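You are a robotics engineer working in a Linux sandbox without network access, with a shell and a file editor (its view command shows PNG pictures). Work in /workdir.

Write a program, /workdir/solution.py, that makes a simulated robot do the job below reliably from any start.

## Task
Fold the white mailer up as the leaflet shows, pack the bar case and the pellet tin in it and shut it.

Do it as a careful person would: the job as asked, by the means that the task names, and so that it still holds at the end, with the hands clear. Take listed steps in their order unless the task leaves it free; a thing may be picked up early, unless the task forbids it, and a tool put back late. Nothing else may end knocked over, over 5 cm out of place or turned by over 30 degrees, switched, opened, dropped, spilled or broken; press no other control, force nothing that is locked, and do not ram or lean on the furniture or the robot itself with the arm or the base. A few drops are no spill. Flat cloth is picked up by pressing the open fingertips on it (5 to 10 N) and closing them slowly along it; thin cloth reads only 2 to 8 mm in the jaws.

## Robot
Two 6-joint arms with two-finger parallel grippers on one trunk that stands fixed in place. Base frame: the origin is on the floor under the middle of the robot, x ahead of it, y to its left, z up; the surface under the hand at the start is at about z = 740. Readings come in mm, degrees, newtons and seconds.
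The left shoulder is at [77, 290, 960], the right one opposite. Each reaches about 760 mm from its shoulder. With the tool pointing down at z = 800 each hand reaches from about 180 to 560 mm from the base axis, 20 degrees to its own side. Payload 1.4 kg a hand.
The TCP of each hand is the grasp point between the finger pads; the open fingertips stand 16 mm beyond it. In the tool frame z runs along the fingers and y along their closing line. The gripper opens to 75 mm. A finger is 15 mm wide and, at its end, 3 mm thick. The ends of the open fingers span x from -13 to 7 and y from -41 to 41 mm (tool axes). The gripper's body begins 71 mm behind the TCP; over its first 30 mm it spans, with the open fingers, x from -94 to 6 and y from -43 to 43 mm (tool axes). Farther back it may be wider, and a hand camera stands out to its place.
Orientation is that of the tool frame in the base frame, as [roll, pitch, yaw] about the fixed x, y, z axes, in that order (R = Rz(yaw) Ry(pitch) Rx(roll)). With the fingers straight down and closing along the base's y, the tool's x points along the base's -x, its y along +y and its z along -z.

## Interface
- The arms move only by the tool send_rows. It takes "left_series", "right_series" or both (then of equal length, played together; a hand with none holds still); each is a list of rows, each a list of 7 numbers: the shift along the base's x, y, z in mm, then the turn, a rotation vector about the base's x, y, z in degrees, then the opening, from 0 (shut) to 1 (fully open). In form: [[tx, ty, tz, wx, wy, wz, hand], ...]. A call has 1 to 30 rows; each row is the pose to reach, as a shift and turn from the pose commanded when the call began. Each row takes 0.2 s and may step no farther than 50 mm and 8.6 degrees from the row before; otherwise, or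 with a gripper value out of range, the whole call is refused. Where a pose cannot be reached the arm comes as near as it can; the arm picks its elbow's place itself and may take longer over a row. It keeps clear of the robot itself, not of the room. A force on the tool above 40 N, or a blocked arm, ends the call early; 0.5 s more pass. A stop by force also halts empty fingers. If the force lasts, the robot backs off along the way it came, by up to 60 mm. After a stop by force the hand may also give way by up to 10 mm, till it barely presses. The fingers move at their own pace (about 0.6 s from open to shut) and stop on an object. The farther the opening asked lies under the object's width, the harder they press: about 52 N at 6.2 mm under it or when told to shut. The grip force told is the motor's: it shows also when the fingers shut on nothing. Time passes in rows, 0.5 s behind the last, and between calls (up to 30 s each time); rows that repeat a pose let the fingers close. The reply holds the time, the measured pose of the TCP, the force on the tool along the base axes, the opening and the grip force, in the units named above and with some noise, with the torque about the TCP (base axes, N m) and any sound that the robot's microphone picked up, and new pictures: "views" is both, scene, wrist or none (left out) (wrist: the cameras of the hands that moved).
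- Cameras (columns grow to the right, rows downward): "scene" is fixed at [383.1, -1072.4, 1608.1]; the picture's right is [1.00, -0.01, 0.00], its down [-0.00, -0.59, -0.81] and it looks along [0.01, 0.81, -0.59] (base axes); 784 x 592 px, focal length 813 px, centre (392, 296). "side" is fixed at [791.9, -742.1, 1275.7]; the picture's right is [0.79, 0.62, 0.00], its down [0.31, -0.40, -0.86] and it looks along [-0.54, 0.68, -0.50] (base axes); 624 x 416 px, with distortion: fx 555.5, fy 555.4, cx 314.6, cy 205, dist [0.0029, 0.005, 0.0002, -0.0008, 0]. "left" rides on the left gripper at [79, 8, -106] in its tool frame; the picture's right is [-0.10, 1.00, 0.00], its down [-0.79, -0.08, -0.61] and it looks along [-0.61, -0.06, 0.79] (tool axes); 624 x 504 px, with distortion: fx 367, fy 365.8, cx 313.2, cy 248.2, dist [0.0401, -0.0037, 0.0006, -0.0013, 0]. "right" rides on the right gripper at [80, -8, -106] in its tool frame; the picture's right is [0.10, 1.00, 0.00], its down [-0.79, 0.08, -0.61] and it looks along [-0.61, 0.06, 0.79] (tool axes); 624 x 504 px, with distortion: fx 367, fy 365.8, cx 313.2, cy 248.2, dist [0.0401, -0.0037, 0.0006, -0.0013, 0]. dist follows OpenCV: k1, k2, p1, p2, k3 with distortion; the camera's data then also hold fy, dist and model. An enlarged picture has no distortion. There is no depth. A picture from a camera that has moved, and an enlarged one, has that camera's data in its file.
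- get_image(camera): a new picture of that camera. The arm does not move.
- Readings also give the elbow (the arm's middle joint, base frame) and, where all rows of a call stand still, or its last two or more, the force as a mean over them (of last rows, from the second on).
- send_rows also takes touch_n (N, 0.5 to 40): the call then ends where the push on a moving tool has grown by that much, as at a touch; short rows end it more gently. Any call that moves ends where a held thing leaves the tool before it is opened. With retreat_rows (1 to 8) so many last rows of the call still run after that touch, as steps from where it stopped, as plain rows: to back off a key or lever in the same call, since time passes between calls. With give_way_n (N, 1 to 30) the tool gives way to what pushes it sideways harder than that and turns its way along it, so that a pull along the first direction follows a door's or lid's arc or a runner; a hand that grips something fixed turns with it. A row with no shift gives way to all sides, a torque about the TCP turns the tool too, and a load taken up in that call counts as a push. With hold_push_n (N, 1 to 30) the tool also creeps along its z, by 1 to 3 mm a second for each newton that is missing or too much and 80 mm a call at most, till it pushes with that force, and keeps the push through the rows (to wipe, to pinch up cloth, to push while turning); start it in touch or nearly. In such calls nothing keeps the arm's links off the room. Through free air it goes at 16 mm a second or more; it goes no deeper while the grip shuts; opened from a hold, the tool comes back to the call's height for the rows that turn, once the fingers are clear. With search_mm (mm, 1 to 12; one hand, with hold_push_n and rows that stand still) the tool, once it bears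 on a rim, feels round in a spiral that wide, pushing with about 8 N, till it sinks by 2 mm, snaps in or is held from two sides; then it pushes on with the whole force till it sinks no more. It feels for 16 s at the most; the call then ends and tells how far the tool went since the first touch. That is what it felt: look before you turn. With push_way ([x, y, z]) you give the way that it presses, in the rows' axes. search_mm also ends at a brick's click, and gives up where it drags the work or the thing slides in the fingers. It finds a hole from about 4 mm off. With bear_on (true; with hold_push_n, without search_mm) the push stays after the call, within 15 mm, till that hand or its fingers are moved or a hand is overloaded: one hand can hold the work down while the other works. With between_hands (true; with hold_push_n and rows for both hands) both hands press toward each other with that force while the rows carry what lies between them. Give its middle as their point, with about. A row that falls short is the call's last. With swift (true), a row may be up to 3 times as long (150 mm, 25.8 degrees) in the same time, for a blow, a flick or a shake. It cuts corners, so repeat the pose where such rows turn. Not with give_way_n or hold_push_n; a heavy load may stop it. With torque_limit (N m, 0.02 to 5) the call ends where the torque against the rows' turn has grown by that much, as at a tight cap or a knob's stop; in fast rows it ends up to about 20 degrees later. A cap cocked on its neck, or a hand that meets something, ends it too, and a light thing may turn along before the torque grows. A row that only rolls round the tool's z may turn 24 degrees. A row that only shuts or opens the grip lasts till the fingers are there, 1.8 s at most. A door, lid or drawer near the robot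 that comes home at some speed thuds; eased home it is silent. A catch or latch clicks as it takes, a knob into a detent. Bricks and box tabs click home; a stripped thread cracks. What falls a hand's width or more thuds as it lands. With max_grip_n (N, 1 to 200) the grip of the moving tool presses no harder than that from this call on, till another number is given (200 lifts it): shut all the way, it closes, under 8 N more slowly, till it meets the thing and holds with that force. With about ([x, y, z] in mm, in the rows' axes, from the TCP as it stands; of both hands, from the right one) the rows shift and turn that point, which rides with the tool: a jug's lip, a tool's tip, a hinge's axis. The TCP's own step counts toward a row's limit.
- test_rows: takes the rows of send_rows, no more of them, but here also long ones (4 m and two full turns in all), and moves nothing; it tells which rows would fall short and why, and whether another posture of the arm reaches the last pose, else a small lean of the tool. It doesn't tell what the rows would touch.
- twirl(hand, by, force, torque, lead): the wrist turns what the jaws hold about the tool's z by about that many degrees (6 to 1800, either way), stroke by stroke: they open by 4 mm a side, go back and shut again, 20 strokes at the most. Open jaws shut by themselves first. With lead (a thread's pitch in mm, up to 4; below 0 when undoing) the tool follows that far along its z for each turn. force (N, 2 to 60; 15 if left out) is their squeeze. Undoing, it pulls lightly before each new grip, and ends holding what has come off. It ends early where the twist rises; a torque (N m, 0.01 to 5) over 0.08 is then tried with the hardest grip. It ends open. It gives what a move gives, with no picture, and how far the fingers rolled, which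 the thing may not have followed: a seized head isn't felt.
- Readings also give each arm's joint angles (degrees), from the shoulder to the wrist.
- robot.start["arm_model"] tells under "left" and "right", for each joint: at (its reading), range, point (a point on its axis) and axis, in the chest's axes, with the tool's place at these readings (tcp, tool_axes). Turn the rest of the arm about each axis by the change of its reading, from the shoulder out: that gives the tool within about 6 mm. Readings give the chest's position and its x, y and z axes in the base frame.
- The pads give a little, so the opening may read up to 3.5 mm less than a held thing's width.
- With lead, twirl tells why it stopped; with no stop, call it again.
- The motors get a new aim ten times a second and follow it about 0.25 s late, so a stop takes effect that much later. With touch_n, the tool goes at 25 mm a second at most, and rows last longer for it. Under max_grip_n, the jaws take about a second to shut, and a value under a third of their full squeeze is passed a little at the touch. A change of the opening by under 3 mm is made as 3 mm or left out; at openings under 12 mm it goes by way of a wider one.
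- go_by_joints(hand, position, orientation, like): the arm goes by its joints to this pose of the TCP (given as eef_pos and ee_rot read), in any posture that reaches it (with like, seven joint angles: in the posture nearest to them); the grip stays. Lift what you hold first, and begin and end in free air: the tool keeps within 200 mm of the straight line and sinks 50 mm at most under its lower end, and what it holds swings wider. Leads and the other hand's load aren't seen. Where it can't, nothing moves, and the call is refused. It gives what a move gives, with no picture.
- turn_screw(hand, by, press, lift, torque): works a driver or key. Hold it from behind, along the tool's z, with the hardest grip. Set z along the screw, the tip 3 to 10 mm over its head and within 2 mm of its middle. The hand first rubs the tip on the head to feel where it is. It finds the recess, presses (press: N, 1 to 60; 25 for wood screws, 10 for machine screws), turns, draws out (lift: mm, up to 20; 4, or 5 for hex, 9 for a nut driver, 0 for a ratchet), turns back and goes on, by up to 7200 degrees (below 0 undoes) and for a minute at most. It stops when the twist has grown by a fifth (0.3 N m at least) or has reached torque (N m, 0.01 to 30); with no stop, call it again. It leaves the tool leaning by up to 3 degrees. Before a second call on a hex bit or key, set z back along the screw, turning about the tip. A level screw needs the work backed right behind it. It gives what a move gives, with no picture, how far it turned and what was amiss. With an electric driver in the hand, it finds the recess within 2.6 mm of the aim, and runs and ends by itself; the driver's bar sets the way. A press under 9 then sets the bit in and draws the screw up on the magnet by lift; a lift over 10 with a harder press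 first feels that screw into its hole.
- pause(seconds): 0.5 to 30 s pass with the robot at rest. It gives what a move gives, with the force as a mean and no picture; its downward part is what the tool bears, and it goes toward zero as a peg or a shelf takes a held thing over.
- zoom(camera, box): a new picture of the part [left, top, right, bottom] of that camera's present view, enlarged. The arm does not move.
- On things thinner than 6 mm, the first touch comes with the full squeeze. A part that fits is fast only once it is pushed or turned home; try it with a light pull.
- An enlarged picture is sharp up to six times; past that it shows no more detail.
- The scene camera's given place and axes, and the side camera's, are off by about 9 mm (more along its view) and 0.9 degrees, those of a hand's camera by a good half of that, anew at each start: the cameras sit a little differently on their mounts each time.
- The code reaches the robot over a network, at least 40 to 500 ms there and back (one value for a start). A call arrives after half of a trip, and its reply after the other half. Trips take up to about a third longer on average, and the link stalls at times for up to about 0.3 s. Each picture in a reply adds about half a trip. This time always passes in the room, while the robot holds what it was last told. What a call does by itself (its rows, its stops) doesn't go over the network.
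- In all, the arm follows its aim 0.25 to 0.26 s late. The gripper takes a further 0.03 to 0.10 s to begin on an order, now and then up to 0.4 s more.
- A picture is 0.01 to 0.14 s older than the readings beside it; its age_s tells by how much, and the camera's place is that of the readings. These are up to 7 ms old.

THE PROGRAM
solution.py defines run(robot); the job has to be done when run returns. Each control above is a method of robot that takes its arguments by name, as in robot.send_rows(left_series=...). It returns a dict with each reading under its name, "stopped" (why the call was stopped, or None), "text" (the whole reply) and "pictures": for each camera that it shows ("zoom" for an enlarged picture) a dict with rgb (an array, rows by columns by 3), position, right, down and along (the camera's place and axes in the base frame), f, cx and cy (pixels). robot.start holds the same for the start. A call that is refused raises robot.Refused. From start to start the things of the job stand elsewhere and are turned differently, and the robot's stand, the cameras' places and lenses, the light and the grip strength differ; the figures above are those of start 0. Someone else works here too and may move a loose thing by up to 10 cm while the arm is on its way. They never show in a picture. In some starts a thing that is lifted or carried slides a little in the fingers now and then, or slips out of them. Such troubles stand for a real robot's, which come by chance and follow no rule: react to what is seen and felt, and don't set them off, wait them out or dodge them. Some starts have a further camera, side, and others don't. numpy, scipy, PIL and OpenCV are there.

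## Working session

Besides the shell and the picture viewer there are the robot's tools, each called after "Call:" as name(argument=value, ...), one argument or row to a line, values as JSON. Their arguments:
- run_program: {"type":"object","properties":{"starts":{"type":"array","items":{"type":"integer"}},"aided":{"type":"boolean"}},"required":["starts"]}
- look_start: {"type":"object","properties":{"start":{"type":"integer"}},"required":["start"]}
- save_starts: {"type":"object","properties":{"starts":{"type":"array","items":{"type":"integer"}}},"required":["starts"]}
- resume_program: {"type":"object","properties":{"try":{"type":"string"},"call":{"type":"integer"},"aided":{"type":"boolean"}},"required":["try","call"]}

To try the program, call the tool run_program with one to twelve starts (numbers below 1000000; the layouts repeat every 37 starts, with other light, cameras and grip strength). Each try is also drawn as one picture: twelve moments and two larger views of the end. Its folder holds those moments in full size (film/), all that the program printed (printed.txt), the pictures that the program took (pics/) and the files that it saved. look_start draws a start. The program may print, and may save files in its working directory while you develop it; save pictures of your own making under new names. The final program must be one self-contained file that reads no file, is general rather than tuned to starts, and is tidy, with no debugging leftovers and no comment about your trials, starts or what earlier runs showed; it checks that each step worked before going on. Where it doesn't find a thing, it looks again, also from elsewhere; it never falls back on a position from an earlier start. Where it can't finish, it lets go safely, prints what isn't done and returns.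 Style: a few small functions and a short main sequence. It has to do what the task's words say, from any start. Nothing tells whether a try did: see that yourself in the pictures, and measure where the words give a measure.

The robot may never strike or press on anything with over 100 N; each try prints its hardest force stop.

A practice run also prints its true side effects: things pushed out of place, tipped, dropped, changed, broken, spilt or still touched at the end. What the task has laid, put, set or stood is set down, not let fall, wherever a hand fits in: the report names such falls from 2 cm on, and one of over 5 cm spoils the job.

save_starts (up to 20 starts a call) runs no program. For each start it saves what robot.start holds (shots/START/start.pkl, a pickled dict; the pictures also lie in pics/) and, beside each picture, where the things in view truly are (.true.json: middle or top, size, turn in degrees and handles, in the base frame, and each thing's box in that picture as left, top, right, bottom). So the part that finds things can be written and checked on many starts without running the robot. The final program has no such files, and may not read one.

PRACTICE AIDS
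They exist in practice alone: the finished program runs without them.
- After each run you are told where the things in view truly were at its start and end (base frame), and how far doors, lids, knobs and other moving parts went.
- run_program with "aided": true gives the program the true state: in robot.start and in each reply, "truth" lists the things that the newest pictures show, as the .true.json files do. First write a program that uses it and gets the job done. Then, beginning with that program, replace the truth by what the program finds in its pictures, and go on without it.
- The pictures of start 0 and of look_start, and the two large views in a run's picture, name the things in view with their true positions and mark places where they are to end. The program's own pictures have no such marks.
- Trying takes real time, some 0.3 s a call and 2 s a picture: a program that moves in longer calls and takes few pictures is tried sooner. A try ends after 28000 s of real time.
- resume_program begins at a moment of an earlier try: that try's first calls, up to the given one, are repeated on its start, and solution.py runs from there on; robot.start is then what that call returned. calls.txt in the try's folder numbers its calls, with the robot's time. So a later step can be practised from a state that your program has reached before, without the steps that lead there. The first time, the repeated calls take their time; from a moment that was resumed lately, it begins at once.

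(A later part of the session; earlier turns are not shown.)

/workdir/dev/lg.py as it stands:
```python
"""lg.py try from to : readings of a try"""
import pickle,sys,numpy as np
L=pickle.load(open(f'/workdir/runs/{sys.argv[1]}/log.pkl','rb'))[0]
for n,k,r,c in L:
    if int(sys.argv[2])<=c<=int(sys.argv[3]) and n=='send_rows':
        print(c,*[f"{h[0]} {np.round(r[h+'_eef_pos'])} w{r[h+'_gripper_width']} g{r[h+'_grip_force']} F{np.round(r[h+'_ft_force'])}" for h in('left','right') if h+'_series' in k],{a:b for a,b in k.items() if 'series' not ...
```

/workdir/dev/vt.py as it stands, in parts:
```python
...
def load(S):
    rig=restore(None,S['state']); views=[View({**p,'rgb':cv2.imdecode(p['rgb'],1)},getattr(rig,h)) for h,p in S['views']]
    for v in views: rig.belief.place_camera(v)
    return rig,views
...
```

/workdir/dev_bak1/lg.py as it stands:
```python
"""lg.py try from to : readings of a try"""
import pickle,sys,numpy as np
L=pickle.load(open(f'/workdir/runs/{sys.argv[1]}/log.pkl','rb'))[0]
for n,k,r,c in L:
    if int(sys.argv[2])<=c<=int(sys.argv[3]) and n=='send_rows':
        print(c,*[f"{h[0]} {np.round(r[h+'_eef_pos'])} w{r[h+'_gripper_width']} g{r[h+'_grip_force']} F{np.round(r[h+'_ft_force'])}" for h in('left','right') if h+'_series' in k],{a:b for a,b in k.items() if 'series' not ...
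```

Call:
run_program(
  starts=[25,8,0,3,14,32],
  aided=true,
)

```text
start 25: the program ran to its end; ended at 271 s after 109 calls; force stops 1, the hardest at 40 N; side effects: none; picture: runs/029_start25/film.png
truly, at the start (base frame, mm): white mailer middle [407.0, -8.0, 741.0], turned -83.0 degrees; bar case middle [676.0, 225.0, 748.0], turned 100.0 degrees; white mailer inside top [411.0, -7.0, 743.0], turned -83.0 degrees; pellet tin middle [322.0, -237.0, 748.0], turned -14.0 degrees; white mailer right front ear middle [339.0, -135.0, 741.0], turned to -0.0 degrees (shut 90.0, open 0.0); white mailer front wall middle [324.0, -18.0, 741.0], turned to 0.0 degrees (shut 90.0, open 0.0); white mailer right outer wall middle [423.0, -136.0, 741.0], turned to -0.0 degrees (shut 90.0, open 0.0); white mailer right wall top middle [427.0, -169.0, 741.0], turned to 0.0 degrees (shut 90.0, open 0.0); white mailer right inner wall middle [431.0, -202.0, 741.0], turned to 0.0 degrees (shut 90.0, open 0.0); white mailer right back ear middle [504.0, -116.0, 741.0], turned to 0.0 degrees (shut 90.0, open 0.0); white mailer back wall middle [492.0, 2.0, 741.0], turned to -0.0 degrees (shut 90.0, open 0.0); white mailer left front ear middle [311.0, 100.0, 741.0], turned to -0.0 degrees (shut 90.0, open 0.0); white mailer left outer wall middle [392.0, 120.0, 741.0], turned to -0.0 degrees (shut 90.0, open 0.0); white mailer right lid wing middle [587.0, -96.0, 741.0], turned to 0.0 degrees (shut 90.0, open 0.0); white mailer left wall top middle [388.0, 154.0, 741.0], turned to 0.0 degrees (shut 90.0, open 0.0); white mailer left back ear middle [476.0, 120.0, 741.0], turned to 0.0 degrees (shut 90.0, open 0.0)
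truly, at the end (base frame, mm): white mailer middle [361.0, 1.0, 741.0], turned -90.0 degrees; bar case middle [387.0, 471.0, 748.0], turned 137.0 degrees; white mailer inside top [365.0, 1.0, 743.0], turned -90.0 degrees; pellet tin middle [386.0, -480.0, 748.0], turned -57.0 degrees; white mailer front wall middle [306.0, 1.0, 772.0], turned to 88.1 degrees (shut 90.0, open 0.0); white mailer back wall middle [417.0, 1.0, 772.0], turned to 86.1 degrees (shut 90.0, open 0.0); white mailer right front ear middle [299.0, -116.0, 770.0], turned to -15.7 degrees (shut 90.0, open 0.0); white mailer left outer wall middle [362.0, 130.0, 742.0], turned to 0.0 degrees (shut 90.0, open 0.0); white mailer left front ear middle [300.0, 119.0, 770.0], turned to -15.7 degrees (shut 90.0, open 0.0); white mailer left back ear middle [432.0, 114.0, 770.0], turned to -37.2 degrees (shut 90.0, open 0.0); white mailer right inner wall middle [360.0, -195.0, 742.0], turned to 0.0 degrees (shut 90.0, open 0.0); white mailer right wall top middle [360.0, -162.0, 742.0], turned to 0.0 degrees (shut 90.0, open 0.0); white mailer left wall top middle [362.0, 164.0, 742.0], turned to -0.0 degrees (shut 90.0, open 0.0); white mailer right outer wall middle [360.0, -128.0, 742.0], turned to 0.2 degrees (shut 90.0, open 0.0); white mailer lid middle [452.0, 0.0, 843.0], turned to -34.9 degrees (shut 90.0, open 0.0); white mailer left lid wing middle [453.0, 110.0, 844.0], turned to 0.0 degrees (shut 90.0, open 0.0)
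truly, parts that move: white mailer right front ear turns from 90 (shut) to 0 (open) degrees: -0 at the start, -32 to -0 on the way, -15.7 at the end; white mailer front wall turns from 90 (shut) to 0 (open) degrees: 0 at the start, 0 to 147.9 on the way, 88.1 at the end; white mailer right outer wall turns from 90 (shut) to 0 (open) degrees: -0 at the start, -0.1 to 0.6 on the way, 0.2 at the end; white mailer right wall top turns from 90 (shut) to 0 (open) degrees: 0 at the start, 0 to 0 on the way, 0 at the end; white mailer right inner wall turns from 90 (shut) to 0 (open) degrees: 0 at the start, 0 to 0 on the way, 0 at the end; white mailer right back ear turns from 90 (shut) to 0 (open) degrees: 0 at the start, -66.9 to 0 on the way, -37.2 at the end; white mailer back wall turns from 90 (shut) to 0 (open) degrees: -0 at the start, -0.3 to 157.5 on the way, 86.1 at the end; white mailer left front ear turns from 90 (shut) to 0 (open) degrees: -0 at the start, -32 to -0 on the way, -15.7 at the end
FAILED fold_ears(rig,rig.right,rig.left) a move was stopped: stopped in row 7 (left hand): the force on the tool passed its limit at 40 N (the readings are from after the stop); the commanded pose is now the measured one

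start 8: the program ran to its end; ended at 345 s after 148 calls; force stops 1, the hardest at 45 N; side effects: sample mailer front is still touched; sample mailer right inner is still touched; picture: runs/029_start8/film.png
truly, at the start (base frame, mm): white mailer middle [457.0, -141.0, 741.0], turned -122.0 degrees; bar case middle [524.0, 249.0, 748.0], turned 125.0 degrees; white mailer inside top [461.0, -143.0, 743.0], turned -122.0 degrees; pellet tin middle [541.0, -434.0, 748.0], turned 19.0 degrees; white mailer right inner wall middle [354.0, -307.0, 741.0], turned to 0.0 degrees (shut 90.0, open 0.0); white mailer right wall top middle [372.0, -279.0, 741.0], turned to 0.0 degrees (shut 90.0, open 0.0); white mailer right outer wall middle [389.0, -250.0, 741.0], turned to -0.0 degrees (shut 90.0, open 0.0); white mailer right back ear middle [466.0, -285.0, 741.0], turned to 0.0 degrees (shut 90.0, open 0.0); white mailer right lid wing middle [542.0, -322.0, 741.0], turned to 0.0 degrees (shut 90.0, open 0.0)
truly, at the end (base frame, mm): white mailer middle [343.0, 9.0, 742.0], turned -88.0 degrees; bar case middle [367.0, 474.0, 748.0], turned 159.0 degrees; white mailer inside top [347.0, 9.0, 743.0], turned -88.0 degrees; pellet tin middle [360.0, -474.0, 748.0], turned 5.0 degrees; white mailer right wall top middle [346.0, -87.0, 802.0], turned to 94.9 degrees (shut 90.0, open 0.0); white mailer right inner wall middle [345.0, -54.0, 799.0], turned to 2.3 degrees (shut 90.0, open 0.0); white mailer right outer wall middle [346.0, -90.0, 772.0], turned to 88.7 degrees (shut 90.0, open 0.0); white mailer front wall middle [290.0, 7.0, 772.0], turned to 90.8 degrees (shut 90.0, open 0.0); white mailer left front ear middle [310.0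, 104.0, 770.0], turned to 87.0 degrees (shut 90.0, open 0.0); white mailer right front ear middle [316.0, -87.0, 770.0], turned to 89.4 degrees (shut 90.0, open 0.0); white mailer right back ear middle [378.0, -85.0, 772.0], turned to 89.3 degrees (shut 90.0, open 0.0); white mailer right lid wing middle [429.0, -98.0, 849.0], turned to 1.3 degrees (shut 90.0, open 0.0); white mailer left back ear middle [373.0, 109.0, 772.0], turned to 80.1 degrees (shut 90.0, open 0.0); white mailer left outer wall middle [339.0, 138.0, 742.0], turned to 0.1 degrees (shut 90.0, open 0.0); white mailer back wall middle [399.0, 11.0, 772.0], turned to 86.1 degrees (shut 90.0, open 0.0); white mailer lid middle [426.0, 12.0, 849.0], turned to -24.5 degrees (shut 90.0, open 0.0)
truly, parts that move: white mailer right inner wall turns from 90 (shut) to 0 (open) degrees: 0 at the start, 0 to 12.1 on the way, 2.3 at the end; white mailer right wall top turns from 90 (shut) to 0 (open) degrees: 0 at the start, -0.1 to 96.5 on the way, 94.9 at the end; white mailer right outer wall turns from 90 (shut) to 0 (open) degrees: -0 at the start, -1.2 to 88.7 on the way, 88.7 at the end; white mailer right back ear turns from 90 (shut) to 0 (open) degrees: 0 at the start, -60.7 to 160.7 on the way, 89.3 at the end; white mailer right lid wing turns from 90 (shut) to 0 (open) degrees: 0 at the start, -1 to 4.8 on the way, 1.3 at the end; white mailer left front ear turns from 90 (shut) to 0 (open) degrees: -0 at the start, -36 to 169.9 on the way, 87 at the end; white mailer front wall turns from 90 (shut) to 0 (open) degrees: 0 at the start, 0 to 148.8 on the way, 90.8 at the end; white mailer left outer wall turns from 90 (shut) to 0 (open) degrees: -0 at the start, -0 to 0.9 on the way, 0.1 at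 the end
FAILED fold_side(rig,rig.right,rig.left) a move was stopped: stopped in row 5 (right hand): the force on the tool passed its limit at 45 N (the readings are from after the stop); the commanded pose is now the measured one

start 0: the program ran to its end; ended at 238 s after 105 calls; force stops 1, the hardest at 40 N; side effects: none; picture: runs/029_start0/film.png
truly, at the start (base frame, mm): white mailer middle [317.0, -29.0, 741.0], turned -44.0 degrees; bar case middle [300.0, 367.0, 748.0], turned -77.0 degrees; white mailer inside top [320.0, -26.0, 743.0], turned -44.0 degrees; pellet tin middle [401.0, -360.0, 748.0], turned -40.0 degrees; white mailer right front ear middle [345.0, -171.0, 741.0], turned to -0.0 degrees (shut 90.0, open 0.0); white mailer right wall top middle [434.0, -142.0, 741.0], turned to 0.0 degrees (shut 90.0, open 0.0); white mailer right outer wall middle [410.0, -118.0, 741.0], turned to -0.0 degrees (shut 90.0, open 0.0); white mailer right inner wall middle [458.0, -165.0, 741.0], turned to 0.0 degrees (shut 90.0, open 0.0); white mailer left back ear middle [290.0, 113.0, 741.0], turned to 0.0 degrees (shut 90.0, open 0.0); white mailer left lid wing middle [355.0, 168.0, 741.0], turned to 0.0 degrees (shut 90.0, open 0.0); white mailer front wall middle [259.0, -89.0, 741.0], turned to 0.0 degrees (shut 90.0, open 0.0); white mailer right back ear middle [460.0, -51.0, 741.0], turned to 0.0 degrees (shut 90.0, open 0.0); white mailer left outer wall middle [224.0, 61.0, 741.0], turned to -0.0 degrees (shut 90.0, open 0.0); white mailer left wall top middle [200.0, 84.0, 741.0], turned to 0.0 degrees (shut 90.0, open 0.0); white mailer back wall middle [376.0, 32.0, 741.0], turned to -0.0 degrees (shut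 90.0, open 0.0); white mailer left inner wall middle [176.0, 107.0, 741.0], turned to 0.0 degrees (shut 90.0, open 0.0)
truly, at the end (base frame, mm): white mailer middle [360.0, -1.0, 741.0], turned -90.0 degrees; bar case middle [381.0, 473.0, 748.0], turned -64.0 degrees; white mailer inside top [364.0, -1.0, 743.0], turned -90.0 degrees; pellet tin middle [379.0, -479.0, 748.0], turned -59.0 degrees; white mailer right front ear middle [301.0, -120.0, 770.0], turned to -10.4 degrees (shut 90.0, open 0.0); white mailer front wall middle [304.0, -2.0, 772.0], turned to 86.6 degrees (shut 90.0, open 0.0); white mailer back wall middle [417.0, -1.0, 772.0], turned to 84.5 degrees (shut 90.0, open 0.0); white mailer left outer wall middle [359.0, 128.0, 742.0], turned to 0.0 degrees (shut 90.0, open 0.0); white mailer right outer wall middle [361.0, -130.0, 742.0], turned to 0.3 degrees (shut 90.0, open 0.0); white mailer left front ear middle [297.0, 116.0, 770.0], turned to -14.0 degrees (shut 90.0, open 0.0); white mailer right wall top middle [361.0, -164.0, 742.0], turned to -0.0 degrees (shut 90.0, open 0.0); white mailer left back ear middle [426.0, 115.0, 769.0], turned to -27.6 degrees (shut 90.0, open 0.0); white mailer right inner wall middle [361.0, -197.0, 742.0], turned to -0.0 degrees (shut 90.0, open 0.0); white mailer left wall top middle [358.0, 162.0, 742.0], turned to -0.0 degrees (shut 90.0, open 0.0); white mailer lid middle [449.0, 0.0, 845.0], turned to -29.3 degrees (shut 90.0, open 0.0); white mailer left lid wing middle [449.0, 109.0, 846.0], turned to 0.0 degrees (shut 90.0, open 0.0)
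truly, parts that move: white mailer right front ear turns from 90 (shut) to 0 (open) degrees: -0 at the start, -29.5 to 0.6 on the way, -10.4 at the end; white mailer right wall top turns from 90 (shut) to 0 (open) degrees: 0 at the start, 0 to 0 on the way, -0 at the end; white mailer right outer wall turns from 90 (shut) to 0 (open) degrees: -0 at the start, -0.1 to 0.5 on the way, 0.3 at the end; white mailer right inner wall turns from 90 (shut) to 0 (open) degrees: 0 at the start, 0 to 0 on the way, -0 at the end; white mailer left back ear turns from 90 (shut) to 0 (open) degrees: 0 at the start, -52.7 to 0 on the way, -27.6 at the end; white mailer left lid wing turns from 90 (shut) to 0 (open) degrees: 0 at the start, 0 to 0 on the way, 0 at the end; white mailer front wall turns from 90 (shut) to 0 (open) degrees: 0 at the start, 0 to 147.4 on the way, 86.6 at the end; white mailer right back ear turns from 90 (shut) to 0 (open) degrees: 0 at the start, -52.7 to 0.1 on the way, -27.6 at the end
FAILED fold_ears(rig,rig.right,rig.left) a move was stopped: stopped in row 4 (right hand): the force on the tool passed its limit at 40 N (the readings are from after the stop); the commanded pose is now the measured one

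start 3: the program ran to its end; ended at 247 s after 105 calls; force stops 1, the hardest at 40 N; side effects: none; picture: runs/029_start3/film.png
truly, at the start (base frame, mm): white mailer middle [483.0, -65.0, 741.0], turned 2.0 degrees; bar case middle [363.0, 310.0, 748.0], turned 138.0 degrees; white mailer inside top [483.0, -61.0, 743.0], turned 2.0 degrees; pellet tin middle [533.0, -338.0, 748.0], turned -179.0 degrees; white mailer left lid wing middle [370.0, 100.0, 741.0], turned to 0.0 degrees (shut 90.0, open 0.0); white mailer left back ear middle [363.0, 15.0, 741.0], turned to 0.0 degrees (shut 90.0, open 0.0); white mailer left wall top middle [321.0, -69.0, 741.0], turned to -0.0 degrees (shut 90.0, open 0.0); white mailer left inner wall middle [287.0, -70.0, 741.0], turned to -0.0 degrees (shut 90.0, open 0.0); white mailer left outer wall middle [354.0, -68.0, 741.0], turned to -0.0 degrees (shut 90.0, open 0.0); white mailer lid middle [479.0, 102.0, 741.0], turned to -0.0 degrees (shut 90.0, open 0.0); white mailer back wall middle [481.0, 20.0, 741.0], turned to -0.0 degrees (shut 90.0, open 0.0); white mailer tuck flap middle [477.0, 182.0, 741.0], turned to -0.0 degrees (shut 90.0, open 0.0); white mailer left front ear middle [367.0, -151.0, 741.0], turned to -0.0 degrees (shut 90.0, open 0.0); white mailer right lid wing middle [588.0, 106.0, 741.0], turned to 0.0 degrees (shut 90.0, open 0.0); white mailer front wall middle [486.0, -149.0, 741.0], turned to 0.0 degrees (shut 90.0, open 0.0); white mailer right back ear middle [600.0, 21.0, 741.0], turned to 0.0 degrees (shut 90.0, open 0.0)
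truly, at the end (base frame, mm): white mailer middle [350.0, 7.0, 741.0], turned -88.0 degrees; bar case middle [361.0, 487.0, 748.0], turned 168.0 degrees; white mailer inside top [354.0, 7.0, 743.0], turned -88.0 degrees; pellet tin middle [390.0, -467.0, 748.0], turned 159.0 degrees; white mailer front wall middle [294.0, 5.0, 772.0], turned to 85.9 degrees (shut 90.0, open 0.0); white mailer right front ear middle [290.0, -112.0, 770.0], turned to -19.5 degrees (shut 90.0, open 0.0); white mailer back wall middle [406.0, 9.0, 772.0], turned to 85.3 degrees (shut 90.0, open 0.0); white mailer left outer wall middle [346.0, 136.0, 742.0], turned to 0.0 degrees (shut 90.0, open 0.0); white mailer left front ear middle [282.0, 122.0, 770.0], turned to -19.5 degrees (shut 90.0, open 0.0); white mailer left back ear middle [417.0, 123.0, 769.0], turned to -38.4 degrees (shut 90.0, open 0.0); white mailer right inner wall middle [357.0, -189.0, 742.0], turned to 0.0 degrees (shut 90.0, open 0.0); white mailer right wall top middle [355.0, -156.0, 742.0], turned to -0.0 degrees (shut 90.0, open 0.0); white mailer left wall top middle [345.0, 170.0, 742.0], turned to -0.0 degrees (shut 90.0, open 0.0); white mailer right outer wall middle [354.0, -122.0, 742.0], turned to 0.6 degrees (shut 90.0, open 0.0); white mailer lid middle [444.0, 10.0, 841.0], turned to -37.4 degrees (shut 90.0, open 0.0); white mailer left lid wing middle [441.0, 119.0, 841.0], turned to 0.0 degrees (shut 90.0, open 0.0)
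truly, parts that move: white mailer left lid wing turns from 90 (shut) to 0 (open) degrees: 0 at the start, 0 to 0 on the way, 0 at the end; white mailer left back ear turns from 90 (shut) to 0 (open) degrees: 0 at the start, -68.7 to 0 on the way, -38.4 at the end; white mailer left wall top turns from 90 (shut) to 0 (open) degrees: -0 at the start, -0 to -0 on the way, -0 at the end; white mailer left inner wall turns from 90 (shut) to 0 (open) degrees: -0 at the start, -0 to -0 on the way, -0 at the end; white mailer left outer wall turns from 90 (shut) to 0 (open) degrees: -0 at the start, -0.1 to 0.7 on the way, 0 at the end; white mailer lid turns from 90 (shut) to 0 (open) degrees: -0 at the start, -69.4 to 53.3 on the way, -37.4 at the end; white mailer back wall turns from 90 (shut) to 0 (open) degrees: -0 at the start, -0.3 to 158 on the way, 85.3 at the end; white mailer tuck flap turns from 90 (shut) to 0 (open) degrees: -0 at the start, -1.4 to 8.1 on the way, -1.3 at the end
FAILED fold_ears(rig,rig.right,rig.left) a move was stopped: stopped in row 7 (left hand): the force on the tool passed its limit at 40 N (the readings are from after the stop); the commanded pose is now the measured one

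start 14: the program ran to its end; ended at 272 s after 117 calls; force stops 1, the hardest at 45 N; side effects: none; picture: runs/029_start14/film.png
truly, at the start (base frame, mm): white mailer middle [428.0, 92.0, 741.0], turned -49.0 degrees; bar case middle [429.0, 391.0, 748.0], turned -119.0 degrees; white mailer inside top [431.0, 95.0, 743.0], turned -49.0 degrees; pellet tin middle [350.0, -211.0, 748.0], turned -96.0 degrees; white mailer front wall middle [364.0, 37.0, 741.0], turned to 0.0 degrees (shut 90.0, open 0.0); white mailer left inner wall middle [300.0, 241.0, 741.0], turned to 0.0 degrees (shut 90.0, open 0.0); white mailer left wall top middle [322.0, 216.0, 741.0], turned to 0.0 degrees (shut 90.0, open 0.0); white mailer left front ear middle [287.0, 128.0, 741.0], turned to -0.0 degrees (shut 90.0, open 0.0); white mailer left outer wall middle [344.0, 190.0, 741.0], turned to -0.0 degrees (shut 90.0, open 0.0); white mailer right front ear middle [442.0, -52.0, 741.0], turned to -0.0 degrees (shut 90.0, open 0.0); white mailer left back ear middle [413.0, 236.0, 741.0], turned to 0.0 degrees (shut 90.0, open 0.0); white mailer left lid wing middle [484.0, 284.0, 741.0], turned to 0.0 degrees (shut 90.0, open 0.0); white mailer right outer wall middle [512.0, -6.0, 741.0], turned to -0.0 degrees (shut 90.0, open 0.0); white mailer back wall middle [492.0, 147.0, 741.0], turned to -0.0 degrees (shut 90.0, open 0.0); white mailer right wall top middle [534.0, -31.0, 741.0], turned to 0.0 degrees (shut 90.0, open 0.0); white mailer right inner wall middle [556.0, -57.0, 741.0], turned to 0.0 degrees (shut 90.0, open 0.0)
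truly, at the end (base frame, mm): white mailer middle [359.0, 10.0, 741.0], turned -85.0 degrees; bar case middle [354.0, 485.0, 748.0], turned -102.0 degrees; white mailer inside top [363.0, 10.0, 743.0], turned -85.0 degrees; pellet tin middle [381.0, -466.0, 748.0], turned -141.0 degrees; white mailer left front ear middle [281.0, 121.0, 768.0], turned to -19.5 degrees (shut 90.0, open 0.0); white mailer right front ear middle [329.0, -88.0, 776.0], turned to 88.9 degrees (shut 90.0, open 0.0); white mailer front wall middle [298.0, 5.0, 771.0], turned to 75.8 degrees (shut 90.0, open 0.0); white mailer back wall middle [415.0, 14.0, 772.0], turned to 85.4 degrees (shut 90.0, open 0.0); white mailer right outer wall middle [369.0, -119.0, 742.0], turned to 0.4 degrees (shut 90.0, open 0.0); white mailer left wall top middle [346.0, 172.0, 742.0], turned to -0.0 degrees (shut 90.0, open 0.0); white mailer left outer wall middle [349.0, 138.0, 742.0], turned to 0.0 degrees (shut 90.0, open 0.0); white mailer left inner wall middle [343.0, 205.0, 742.0], turned to -0.0 degrees (shut 90.0, open 0.0); white mailer right back ear middle [440.0, -97.0, 769.0], turned to -40.2 degrees (shut 90.0, open 0.0); white mailer right wall top middle [372.0, -152.0, 742.0], turned to 0.0 degrees (shut 90.0, open 0.0); white mailer lid middle [453.0, 17.0, 841.0], turned to -37.0 degrees (shut 90.0, open 0.0); white mailer right lid wing middle [462.0, -92.0, 842.0], turned to 0.0 degrees (shut 90.0, open 0.0)
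truly, parts that move: white mailer front wall turns from 90 (shut) to 0 (open) degrees: 0 at the start, 0 to 150 on the way, 75.8 at the end; white mailer left inner wall turns from 90 (shut) to 0 (open) degrees: 0 at the start, 0 to 0 on the way, -0 at the end; white mailer left wall top turns from 90 (shut) to 0 (open) degrees: 0 at the start, 0 to 0 on the way, -0 at the end; white mailer left front ear turns from 90 (shut) to 0 (open) degrees: -0 at the start, -40.6 to -0 on the way, -19.5 at the end; white mailer left outer wall turns from 90 (shut) to 0 (open) degrees: -0 at the start, -0.1 to 0.8 on the way, 0 at the end; white mailer right front ear turns from 90 (shut) to 0 (open) degrees: -0 at the start, -40.6 to 172 on the way, 88.9 at the end; white mailer left back ear turns from 90 (shut) to 0 (open) degrees: 0 at the start, -70.8 to 0 on the way, -39.9 at the end; white mailer left lid wing turns from 90 (shut) to 0 (open) degrees: 0 at the start, 0 to 0.1 on the way, 0 at the end
FAILED fold_ears(rig,rig.left,rig.right) a move was stopped: stopped in row 4 (left hand): the force on the tool passed its limit at 45 N (the readings are from after the stop); the commanded pose is now the measured one

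start 32: the program ran to its end; ended at 280 s after 117 calls; force stops 1, the hardest at 40 N; side effects: sample mailer front is still touched; picture: runs/029_start32/film.png
truly, at the start (base frame, mm): white mailer middle [377.0, -52.0, 741.0], turned 52.0 degrees; bar case middle [637.0, 322.0, 748.0], turned -12.0 degrees; white mailer inside top [374.0, -50.0, 743.0], turned 52.0 degrees; pellet tin middle [435.0, -285.0, 748.0], turned -128.0 degrees; white mailer left outer wall middle [297.0, -153.0, 741.0], turned to -0.0 degrees (shut 90.0, open 0.0); white mailer left wall top middle [275.0, -180.0, 741.0], turned to 0.0 degrees (shut 90.0, open 0.0); white mailer left back ear middle [238.0, -94.0, 741.0], turned to 0.0 degrees (shut 90.0, open 0.0); white mailer left front ear middle [368.0, -197.0, 741.0], turned to -0.0 degrees (shut 90.0, open 0.0); white mailer left inner wall middle [255.0, -206.0, 741.0], turned to 0.0 degrees (shut 90.0, open 0.0); white mailer back wall middle [311.0, 0.0, 741.0], turned to -0.0 degrees (shut 90.0, open 0.0); white mailer front wall middle [443.0, -105.0, 741.0], turned to 0.0 degrees (shut 90.0, open 0.0); white mailer left lid wing middle [177.0, -34.0, 741.0], turned to 0.0 degrees (shut 90.0, open 0.0); white mailer lid middle [246.0, 52.0, 741.0], turned to -0.0 degrees (shut 90.0, open 0.0); white mailer right outer wall middle [457.0, 49.0, 741.0], turned to -0.0 degrees (shut 90.0, open 0.0); white mailer right back ear middle [386.0, 92.0, 741.0], turned to 0.0 degrees (shut 90.0, open 0.0); white mailer right front ear middle [516.0, -11.0, 741.0], turned to -0.0 degrees (shut 90.0, open 0.0)
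truly, at the end (base frame, mm): white mailer middle [373.0, -16.0, 741.0], turned -95.0 degrees; bar case middle [410.0, 461.0, 748.0], turned 12.0 degrees; white mailer inside top [377.0, -17.0, 743.0], turned -95.0 degrees; pellet tin middle [370.0, -491.0, 748.0], turned -162.0 degrees; white mailer left front ear middle [321.0, 106.0, 770.0], turned to -10.5 degrees (shut 90.0, open 0.0); white mailer right front ear middle [331.0, -110.0, 774.0], turned to 84.9 degrees (shut 90.0, open 0.0); white mailer front wall middle [316.0, -12.0, 771.0], turned to 82.2 degrees (shut 90.0, open 0.0); white mailer right back ear middle [407.0, -117.0, 777.0], turned to 82.9 degrees (shut 90.0, open 0.0); white mailer back wall middle [437.0, -22.0, 771.0], turned to 71.1 degrees (shut 90.0, open 0.0); white mailer left outer wall middle [384.0, 112.0, 742.0], turned to 0.0 degrees (shut 90.0, open 0.0); white mailer right outer wall middle [363.0, -145.0, 742.0], turned to 0.1 degrees (shut 90.0, open 0.0); white mailer left wall top middle [387.0, 146.0, 742.0], turned to -0.0 degrees (shut 90.0, open 0.0); white mailer left inner wall middle [389.0, 179.0, 742.0], turned to 0.0 degrees (shut 90.0, open 0.0); white mailer right wall top middle [360.0, -179.0, 742.0], turned to -0.0 degrees (shut 90.0, open 0.0); white mailer lid middle [479.0, -25.0, 841.0], turned to -18.6 degrees (shut 90.0, open 0.0); white mailer right inner wall middle [358.0, -212.0, 742.0], turned to -0.0 degrees (shut 90.0, open 0.0)
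truly, parts that move: white mailer left outer wall turns from 90 (shut) to 0 (open) degrees: -0 at the start, -0.1 to 0.5 on the way, 0 at the end; white mailer left wall top turns from 90 (shut) to 0 (open) degrees: 0 at the start, 0 to 0 on the way, -0 at the end; white mailer left back ear turns from 90 (shut) to 0 (open) degrees: 0 at the start, -28.4 to 0 on the way, -13.6 at the end; white mailer left front ear turns from 90 (shut) to 0 (open) degrees: -0 at the start, -28.1 to -0 on the way, -10.5 at the end; white mailer left inner wall turns from 90 (shut) to 0 (open) degrees: 0 at the start, 0 to 0 on the way, 0 at the end; white mailer back wall turns from 90 (shut) to 0 (open) degrees: -0 at the start, -0.3 to 147.1 on the way, 71.1 at the end; white mailer front wall turns from 90 (shut) to 0 (open) degrees: 0 at the start, 0 to 147.1 on the way, 82.2 at the end; white mailer left lid wing turns from 90 (shut) to 0 (open) degrees: 0 at the start, 0 to 0 on the way, 0 at the end
FAILED fold_ears(rig,rig.left,rig.right) a move was stopped: stopped in row 5 (left hand): the force on the tool passed its limit at 40 N (the readings are from after the stop); the commanded pose is now the measured one
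```

```bash
cd /workdir/runs; for s in 25 0 3 14 32 8; do echo "--- $s"; cat 029_start$s/status.txt | sed -n '/fold_back(rig)/,$p' | grep -v '^astray\|^gripped\|^carried'| cut -c1-200; done
```

```text
--- 25
== 98 fold_back(rig)
seen: box 356,3,270 FW88 BW87 lid-36 RFE-15 RBE-37 LFE-15 LBE-38 | tilt0 BW86
== 107 face_box(rig)
--- 0
== 93 fold_back(rig)
seen: box 357,2,270 FW88 BW85 lid-30 RFE-14 RBE-28 LFE-14 LBE-28 |
== 102 face_box(rig)
--- 3
== 94 fold_back(rig)
seen: box 356,-0,-90 FW85 BW86 lid-39 RFE-19 RBE-39 LFE-19 LBE-39 | tilt0 BW85
== 103 face_box(rig)
--- 14
== 93 fold_back(rig)
seen: box 358,3,271 FW87 BW87 lid-38 RFE-20 RBE-40 LFE-20 LBE-40 | tilt0 BW86
== 102 face_box(rig)
ear: at355,12,-85 RFE172 FW74 ROW0 | L -38,-7,5 e -3,-7,2 F 5,6,-27 | R 62,-42,15 e -1,-8,-0 F -0,-2,1
ear: RFE89 | R 60,49,21 e -3,14,5 F 0,1,-1
ears free: at356,11,-85 | L -98,-0,121 e -3,-1,-2 F -1,-0,0 | R 232,25,136 e 2,-1,1 F 1,1,-0
seen: box 364,5,274 FW74 BW86 lid-38 RFE90 RBE-40 LFE-20 LBE-40 |
== 114 fold_ears(rig,rig.right,rig.left)
--- 32
== 93 fold_back(rig)
seen: box 359,-1,-90 FW87 BW82 lid-20 RFE-13 RBE-14 LFE-14 LBE-14 | tilt0 BW81
== 102 face_box(rig)
ear: FW79 RFE166 | L -36,-6,4 e -1,-6,1 F 1,1,-14 | R 62,-46,17 e -1,-11,1 F -1,-1,-1
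ear: at367,-15,-92 RBE162 BW71 RFE85 | R 62,44,22 e -1,8,5 F -1,1,-1
ears free: RBE83 | L -94,1,127 e 1,1,4 F -1,-1,-0 | R 229,28,140 e -1,1,2 F 1,1,1
seen: box 359,-1,-90 FW79 BW72 lid-21 RFE86 RBE84 LFE-13 LBE-15 |
== 114 fold_ears(rig,rig.right,rig.left)
--- 8
== 95 fold_back(rig)
seen: box 358,-4,270 FW87 BW86 lid-32 RFE-18 RBE-34 LFE-17 LBE-34 | at345,-3,-90 tilt0 ROW0 BW85
== 104 face_box(rig)
ear: FW79 RFE172 BW84 | L -38,-4,2 e -3,-4,-1 F 3,3,-18 | R 60,-48,14 e -3,-13,-1 F -1,-1,1
ear: RBE161 RLW-1 RFE88 BW79 | R 62,42,18 e -1,8,3 F -1,3,-2
ears free: RBE81 | L -94,0,126 e 1,0,3 F -1,-0,-1 | R 229,25,135 e -1,-1,-0 F -0,0,-0
seen: box 359,-3,270 FW79 BW80 lid-32 RFE87 RBE82 LFE-17 LBE-34 |
== 116 fold_ears(rig,rig.right,rig.left)
ear: at346,-3,-91 LFE170 LOW0 | L -63,-48,17 e -0,-11,-1 F 1,-0,-1 | R 36,-4,5 e 1,-4,2 F -4,2,-19
ear: at345,-3,-90 LFE87 BW75 LBE158 | L -61,44,20 e 2,8,2 F 1,2,-2
ears free: at346,-3,-90 LBE80 | L -229,27,139 e 1,-0,0 F -2,2,-0 | R 93,-1,121 e -2,-1,-2 F 0,-1,-1
seen: box 360,-4,270 FW79 BW76 lid-32 RFE88 RBE82 LFE88 LBE81 |
== 128 fold_ears(rig,rig.left,rig.right)
under: at342,9,-89 tilt3 FW93 RWT2 RIW2 ROW2 BW76 | L -50,-62,29 e -10,-7,-4 F 2,2,-13 w3 | R 207,-13,1 e 4,2,-4 F -2,1,-0
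righted: RWT1 RIW1 ROW8 RLW5 BW92 lid-22 | R 99,72,103 e -1,-1,-3 F -0,-3,0
under: RWT2 RIW2 ROW10 RLW1 BW91 lid-24 | R 203,-18,11 e -0,-3,0 F -0,-1,0
up: RBE87 RWT8 RIW7 ROW75 BW86 | R 102,-16,108 e -2,-1,1 F -1,0,-1
over: at342,8,-89 RBE89 RWT82 RIW12 ROW86 RFE90 | R 64,-9,68 e -6,-4,3 F -1,2,-7
down: FW92 | R 66,-6,64 e 1,-1,31 F -4,6,-27 w66
pinched: at343,9,-88 tilt0 FW91 RWT96 RIW5 | L -50,-60,30 e -10,-5,-2 F 2,-0,-16 w3 | R 78,1,62 e -15,6,38 F -3,8,-28
```

```bash
cd /workdir/dev; python3 lg.py 029_start25 106 109; python3 lg.py 029_start0 102 105;  python3 lg.py 029_start3 102 105; python3 lg.py 029_start14 115 117; python3 lg.py 029_start32 115 117
```

```text
108 l [357.  43. 874.] w0.0 g43.8 F[ 0. -0. -0.] r [ 267. -177.  816.] w0.0 g39.5 F[1. 0. 0.] 
109 l [355.  41. 768.] w0.0 g0.0 F[ 1.  1. -1.] 
103 l [352.  43. 870.] w0.0 g34.3 F[ 1. -0. -1.] r [ 265. -179.  810.] w0.0 g40.2 F[-0.  1.  0.] 
104 l [349.  44. 760.] w0.0 g34.7 F[-2.  1. 22.] 
105 r [ 272. -137.  757.] w0.0 g0.1 F[ 0.  0. -0.] 
104 l [349.  57. 861.] w0.0 g46.1 F[ 1. -0. -0.] r [ 262. -173.  811.] w0.0 g45.4 F[ 1. -1. -0.] 
105 l [345.  60. 756.] w0.0 g0.1 F[ 0. -0. -0.] 
115 l [254. 182. 811.] w0.0 g39.3 F[-0. -1.  0.] r [352. -30. 866.] w0.0 g38.9 F[ 0.  0. -0.] 
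116 r [349. -31. 758.] w0.0 g39.0 F[-2. -4. 20.] 
117 l [260. 158. 758.] w0.0 g0.2 F[ 0. -1.  1.] 
115 l [281. 170. 818.] w0.0 g39.8 F[-0. -0.  1.] r [365. -52. 868.] w0.0 g41.7 F[ 0.  0. -1.] 
116 r [361. -53. 758.] w0.0 g41.7 F[-5. -4. 23.] 
117 l [289. 121. 771.] w0.0 g0.1 F[ 0. -1.  0.] 
```

```bash
cd /workdir/dev; export OMP_NUM_THREADS=1; cat > /tmp/t.py <<'E'
import pickle,numpy as np
np.set_printoptions(linewidth=200,suppress=True)
for run,cs in (('029_start25',(108,109)),('029_start3',(105,)),('029_start0',(104,105)),('029_start14',(116,117))):
    L=pickle.load(open(f'/workdir/runs/{run}/log.pkl','rb'))[0]
    for n,k,r,c in L:
        if c in cs:
            for h in 'left','right':
                if h+'_series' in k and len(k[h+'_series'])<12: print(run,c,h,np.round(np.array(k[h+'_series'])[:,:6]).astype(int).tolist(), r[h+'_joint angles'],r[h+'_torque'])
            if r['stopped']: print(r['text'][:330])
E
python3 /tmp/t.py
```

```text
029_start25 109 left [[0, 0, -28, 0, 0, 0], [-1, 1, -56, 0, 0, 0], [-1, 1, -85, 0, 1, 0], [-2, 1, -99, 0, 1, 0], [-2, 2, -113, 0, 1, 0], [-13, 11, -125, 3, 3, 0], [-24, 21, -136, 5, 6, 0], [-36, 32, -145, 7, 8, 1], [-47, 42, -154, 9, 11, 1]] [41.5, 26.8, 0.0, 133.5, -14.9, 79.1, -49.8] [-0.01, 0.01, 0.0]
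clock: 270.5
left_eef_pos: [355.1, 40.6, 768.5]
left_ee_rot: [157.7, 29.1, 79.4]
left_ft_force: [0.6, 0.6, -0.6]
left_torque: [-0.01, 0.01, 0.0]
left_gripper_width: 0.0
left_grip_force: 0.0
left_joint angles: [41.5, 26.8, 0.0, 133.5, -14.9, 79.1, -49.8]
left_elbow: [164.0, 208.1, 1196.1]
right_eef_pos: [266.9, -176.9, 816.4]
rig
029_start3 105 left [[-1, 1, -28, 0, 0, 0], [-1, 1, -56, 0, 0, 0], [-2, 2, -84, 0, 1, 0], [-2, 2, -99, 0, 1, 0], [-2, 2, -113, 0, 1, 0], [-14, 12, -123, 3, 3, 0], [-26, 22, -133, 5, 6, 0], [-38, 32, -141, 7, 8, 1], [-50, 43, -149, 9, 11, 1]] [40.6, 27.4, 0.0, 133.8, -10.6, 79.6, -50.9] [-0.01, 0.01, -0.03]
clock: 247.1
left_eef_pos: [345.1, 59.8, 756.0]
left_ee_rot: [161.8, 25.6, 81.6]
left_ft_force: [0.1, -0.4, -0.1]
left_torque: [-0.01, 0.01, -0.03]
left_gripper_width: 0.0
left_grip_force: 0.1
left_joint angles: [40.6, 27.4, 0.0, 133.8, -10.6, 79.6, -50.9]
left_elbow: [166.9, 208.1, 1193.9]
right_eef_pos: [260.7, -173.5, 810.4]

029_start0 104 left [[-1, 0, -28, 0, 0, 0], [-1, 1, -56, 0, 0, 0], [-2, 1, -84, 0, 1, 0], [-2, 2, -99, 0, 1, 0], [-2, 2, -113, 0, 1, 0], [-13, 12, -124, 3, 3, 0], [-24, 22, -135, 5, 6, 0], [-36, 32, -144, 7, 8, 1], [-48, 42, -153, 9, 11, 1]] [41.2, 27.9, 0.0, 133.1, -13.4, 78.1, -47.6] [0.83, 1.06, 0.08]
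029_start0 105 right [[0, 0, -25, 0, 0, 0], [0, 0, -49, 0, 0, 0], [0, 29, -52, 0, 0, 0], [0, 58, -55, 0, -1, 0]] [7.4, 32.0, 0.0, 150.5, -9.8, 53.3, 88.9] [0.01, -0.03, -0.01]
clock: 238.4
left_eef_pos: [351.6, 40.5, 763.8]
left_ee_rot: [160.3, 30.0, 82.2]
left_ft_force: [0.4, 0.4, 1.1]
left_torque: [-0.01, -0.02, 0.0]
left_gripper_width: 0.0
left_grip_force: 34.8
left_joint angles: [41.3, 27.6, 0.0, 133.0, -14.1, 78.1, -47.5]
left_elbow: [167.1, 205.8, 1193.9]
right_eef_pos: [272.3, -136.9, 757.1]
ri
029_start14 116 right [[-1, 0, -28, 0, 0, 0], [-1, -1, -56, 0, 0, 0], [-2, -1, -83, 0, 1, 0], [-2, -2, -98, 0, 1, 0], [-2, -2, -112, 0, 1, 0], [-13, -12, -123, -3, 3, 0], [-24, -22, -135, -5, 6, -1], [-36, -32, -144, -7, 8, -1], [-47, -43, -153, -9, 11, -1]] [41.2, 29.4, 0.0, 131.4, -12.8, 73.7, -54.7] [-0.02, -0.02, 0.01]
029_start14 117 left [[1, 0, -25, 0, 0, 0], [2, 0, -49, 0, 0, 0], [2, -27, -55, 1, 0, -1], [2, -54, -60, 2, 1, -1]] [0.7, 32.9, 0.0, 154.3, -10.2, 50.3, 90.4] [-0.04, -0.04, 0.0]
clock: 272.3
left_eef_pos: [260.5, 157.6, 757.7]
left_ee_rot: [-176.3, -39.6, -92.8]
left_ft_force: [0.4, -0.9, 0.7]
left_torque: [-0.04, -0.04, 0.0]
left_gripper_width: 0.0
left_grip_force: 0.2
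left_joint angles: [0.7, 32.9, 0.0, 154.3, -10.2, 50.3, 90.4]
left_elbow: [222.9, 298.0, 1182.0]
right_eef_pos: [354.1, -28.2, 763.0]
r
```

```bash
cd /workdir/dev; export OMP_NUM_THREADS=1; cat > cp.py <<'E'
"""cp.py try from to: implied contact points (offset of the force's line from the fingertip, base axes)"""
import pickle,sys,numpy as np
from scipy.spatial.transform import Rotation as Ro
L=pickle.load(open(f'/workdir/runs/{sys.argv[1]}/log.pkl','rb'))[0]
for n,k,r,c in L:
    if int(sys.argv[2])<=c<=int(sys.argv[3]) and n=='send_rows':
        for h in 'left','right':
            F,T=np.array(r[h+'_ft_force']),np.array(r[h+'_torque'])*1000
            if h+'_series' in k and np.linalg.norm(F)>8:
                R=Ro.from_euler('xyz',r[h+'_ee_rot'],degrees=True).as_matrix(); T=T-np.cross(R[:,2]*16,F)
                print(c,h[0],np.round(r[h+'_eef_pos']),'F',F.round(),'off',(np.cross(F,T)/(F@F)).round())
E
python3 cp.py 029_start8 50 148
```

```text
53 l [394.  34. 755.] F [ 0.  1. 22.] off [ 8.  2. -0.]
54 r [ 400. -202.  768.] F [-1. -9.  3.] off [  5. -11. -27.]
63 r [399.  -1. 753.] F [-0. -2. 25.] off [ 4. -2. -0.]
70 l [434.  61. 782.] F [ 0.  6. 12.] off [-4.  0. -0.]
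78 l [393.  67. 757.] F [-2.  1. 22.] off [10.  2.  1.]
86 r [402.  13. 792.] F [-2. -5.  8.] off [2. 1. 1.]
87 r [401.  14. 789.] F [-2. -7. 13.] off [7. 2. 2.]
88 r [400.  17. 785.] F [ 0. -7. 18.] off [-3. -1. -1.]
106 l [339.  49. 750.] F [-4.  2. 18.] off [2. 3. 0.]
118 r [338. -58. 750.] F [-4. -4. 21.] off [ 1. -5. -1.]
134 l [287.  62. 782.] F [-2.  2. 13.] off [ 29. -11.   6.]
144 r [ 336. -111.  815.] F [-6. -4. 27.] off [-5. 34.  4.]
145 r [338. -91. 814.] F [-8. -6. 28.] off [-6. 16.  1.]
146 r [343. -90. 813.] F [-8. -4. 28.] off [-5. -0. -2.]
147 r [343. -90. 813.] F [-8. -3. 27.] off [-4. -0. -1.]
```

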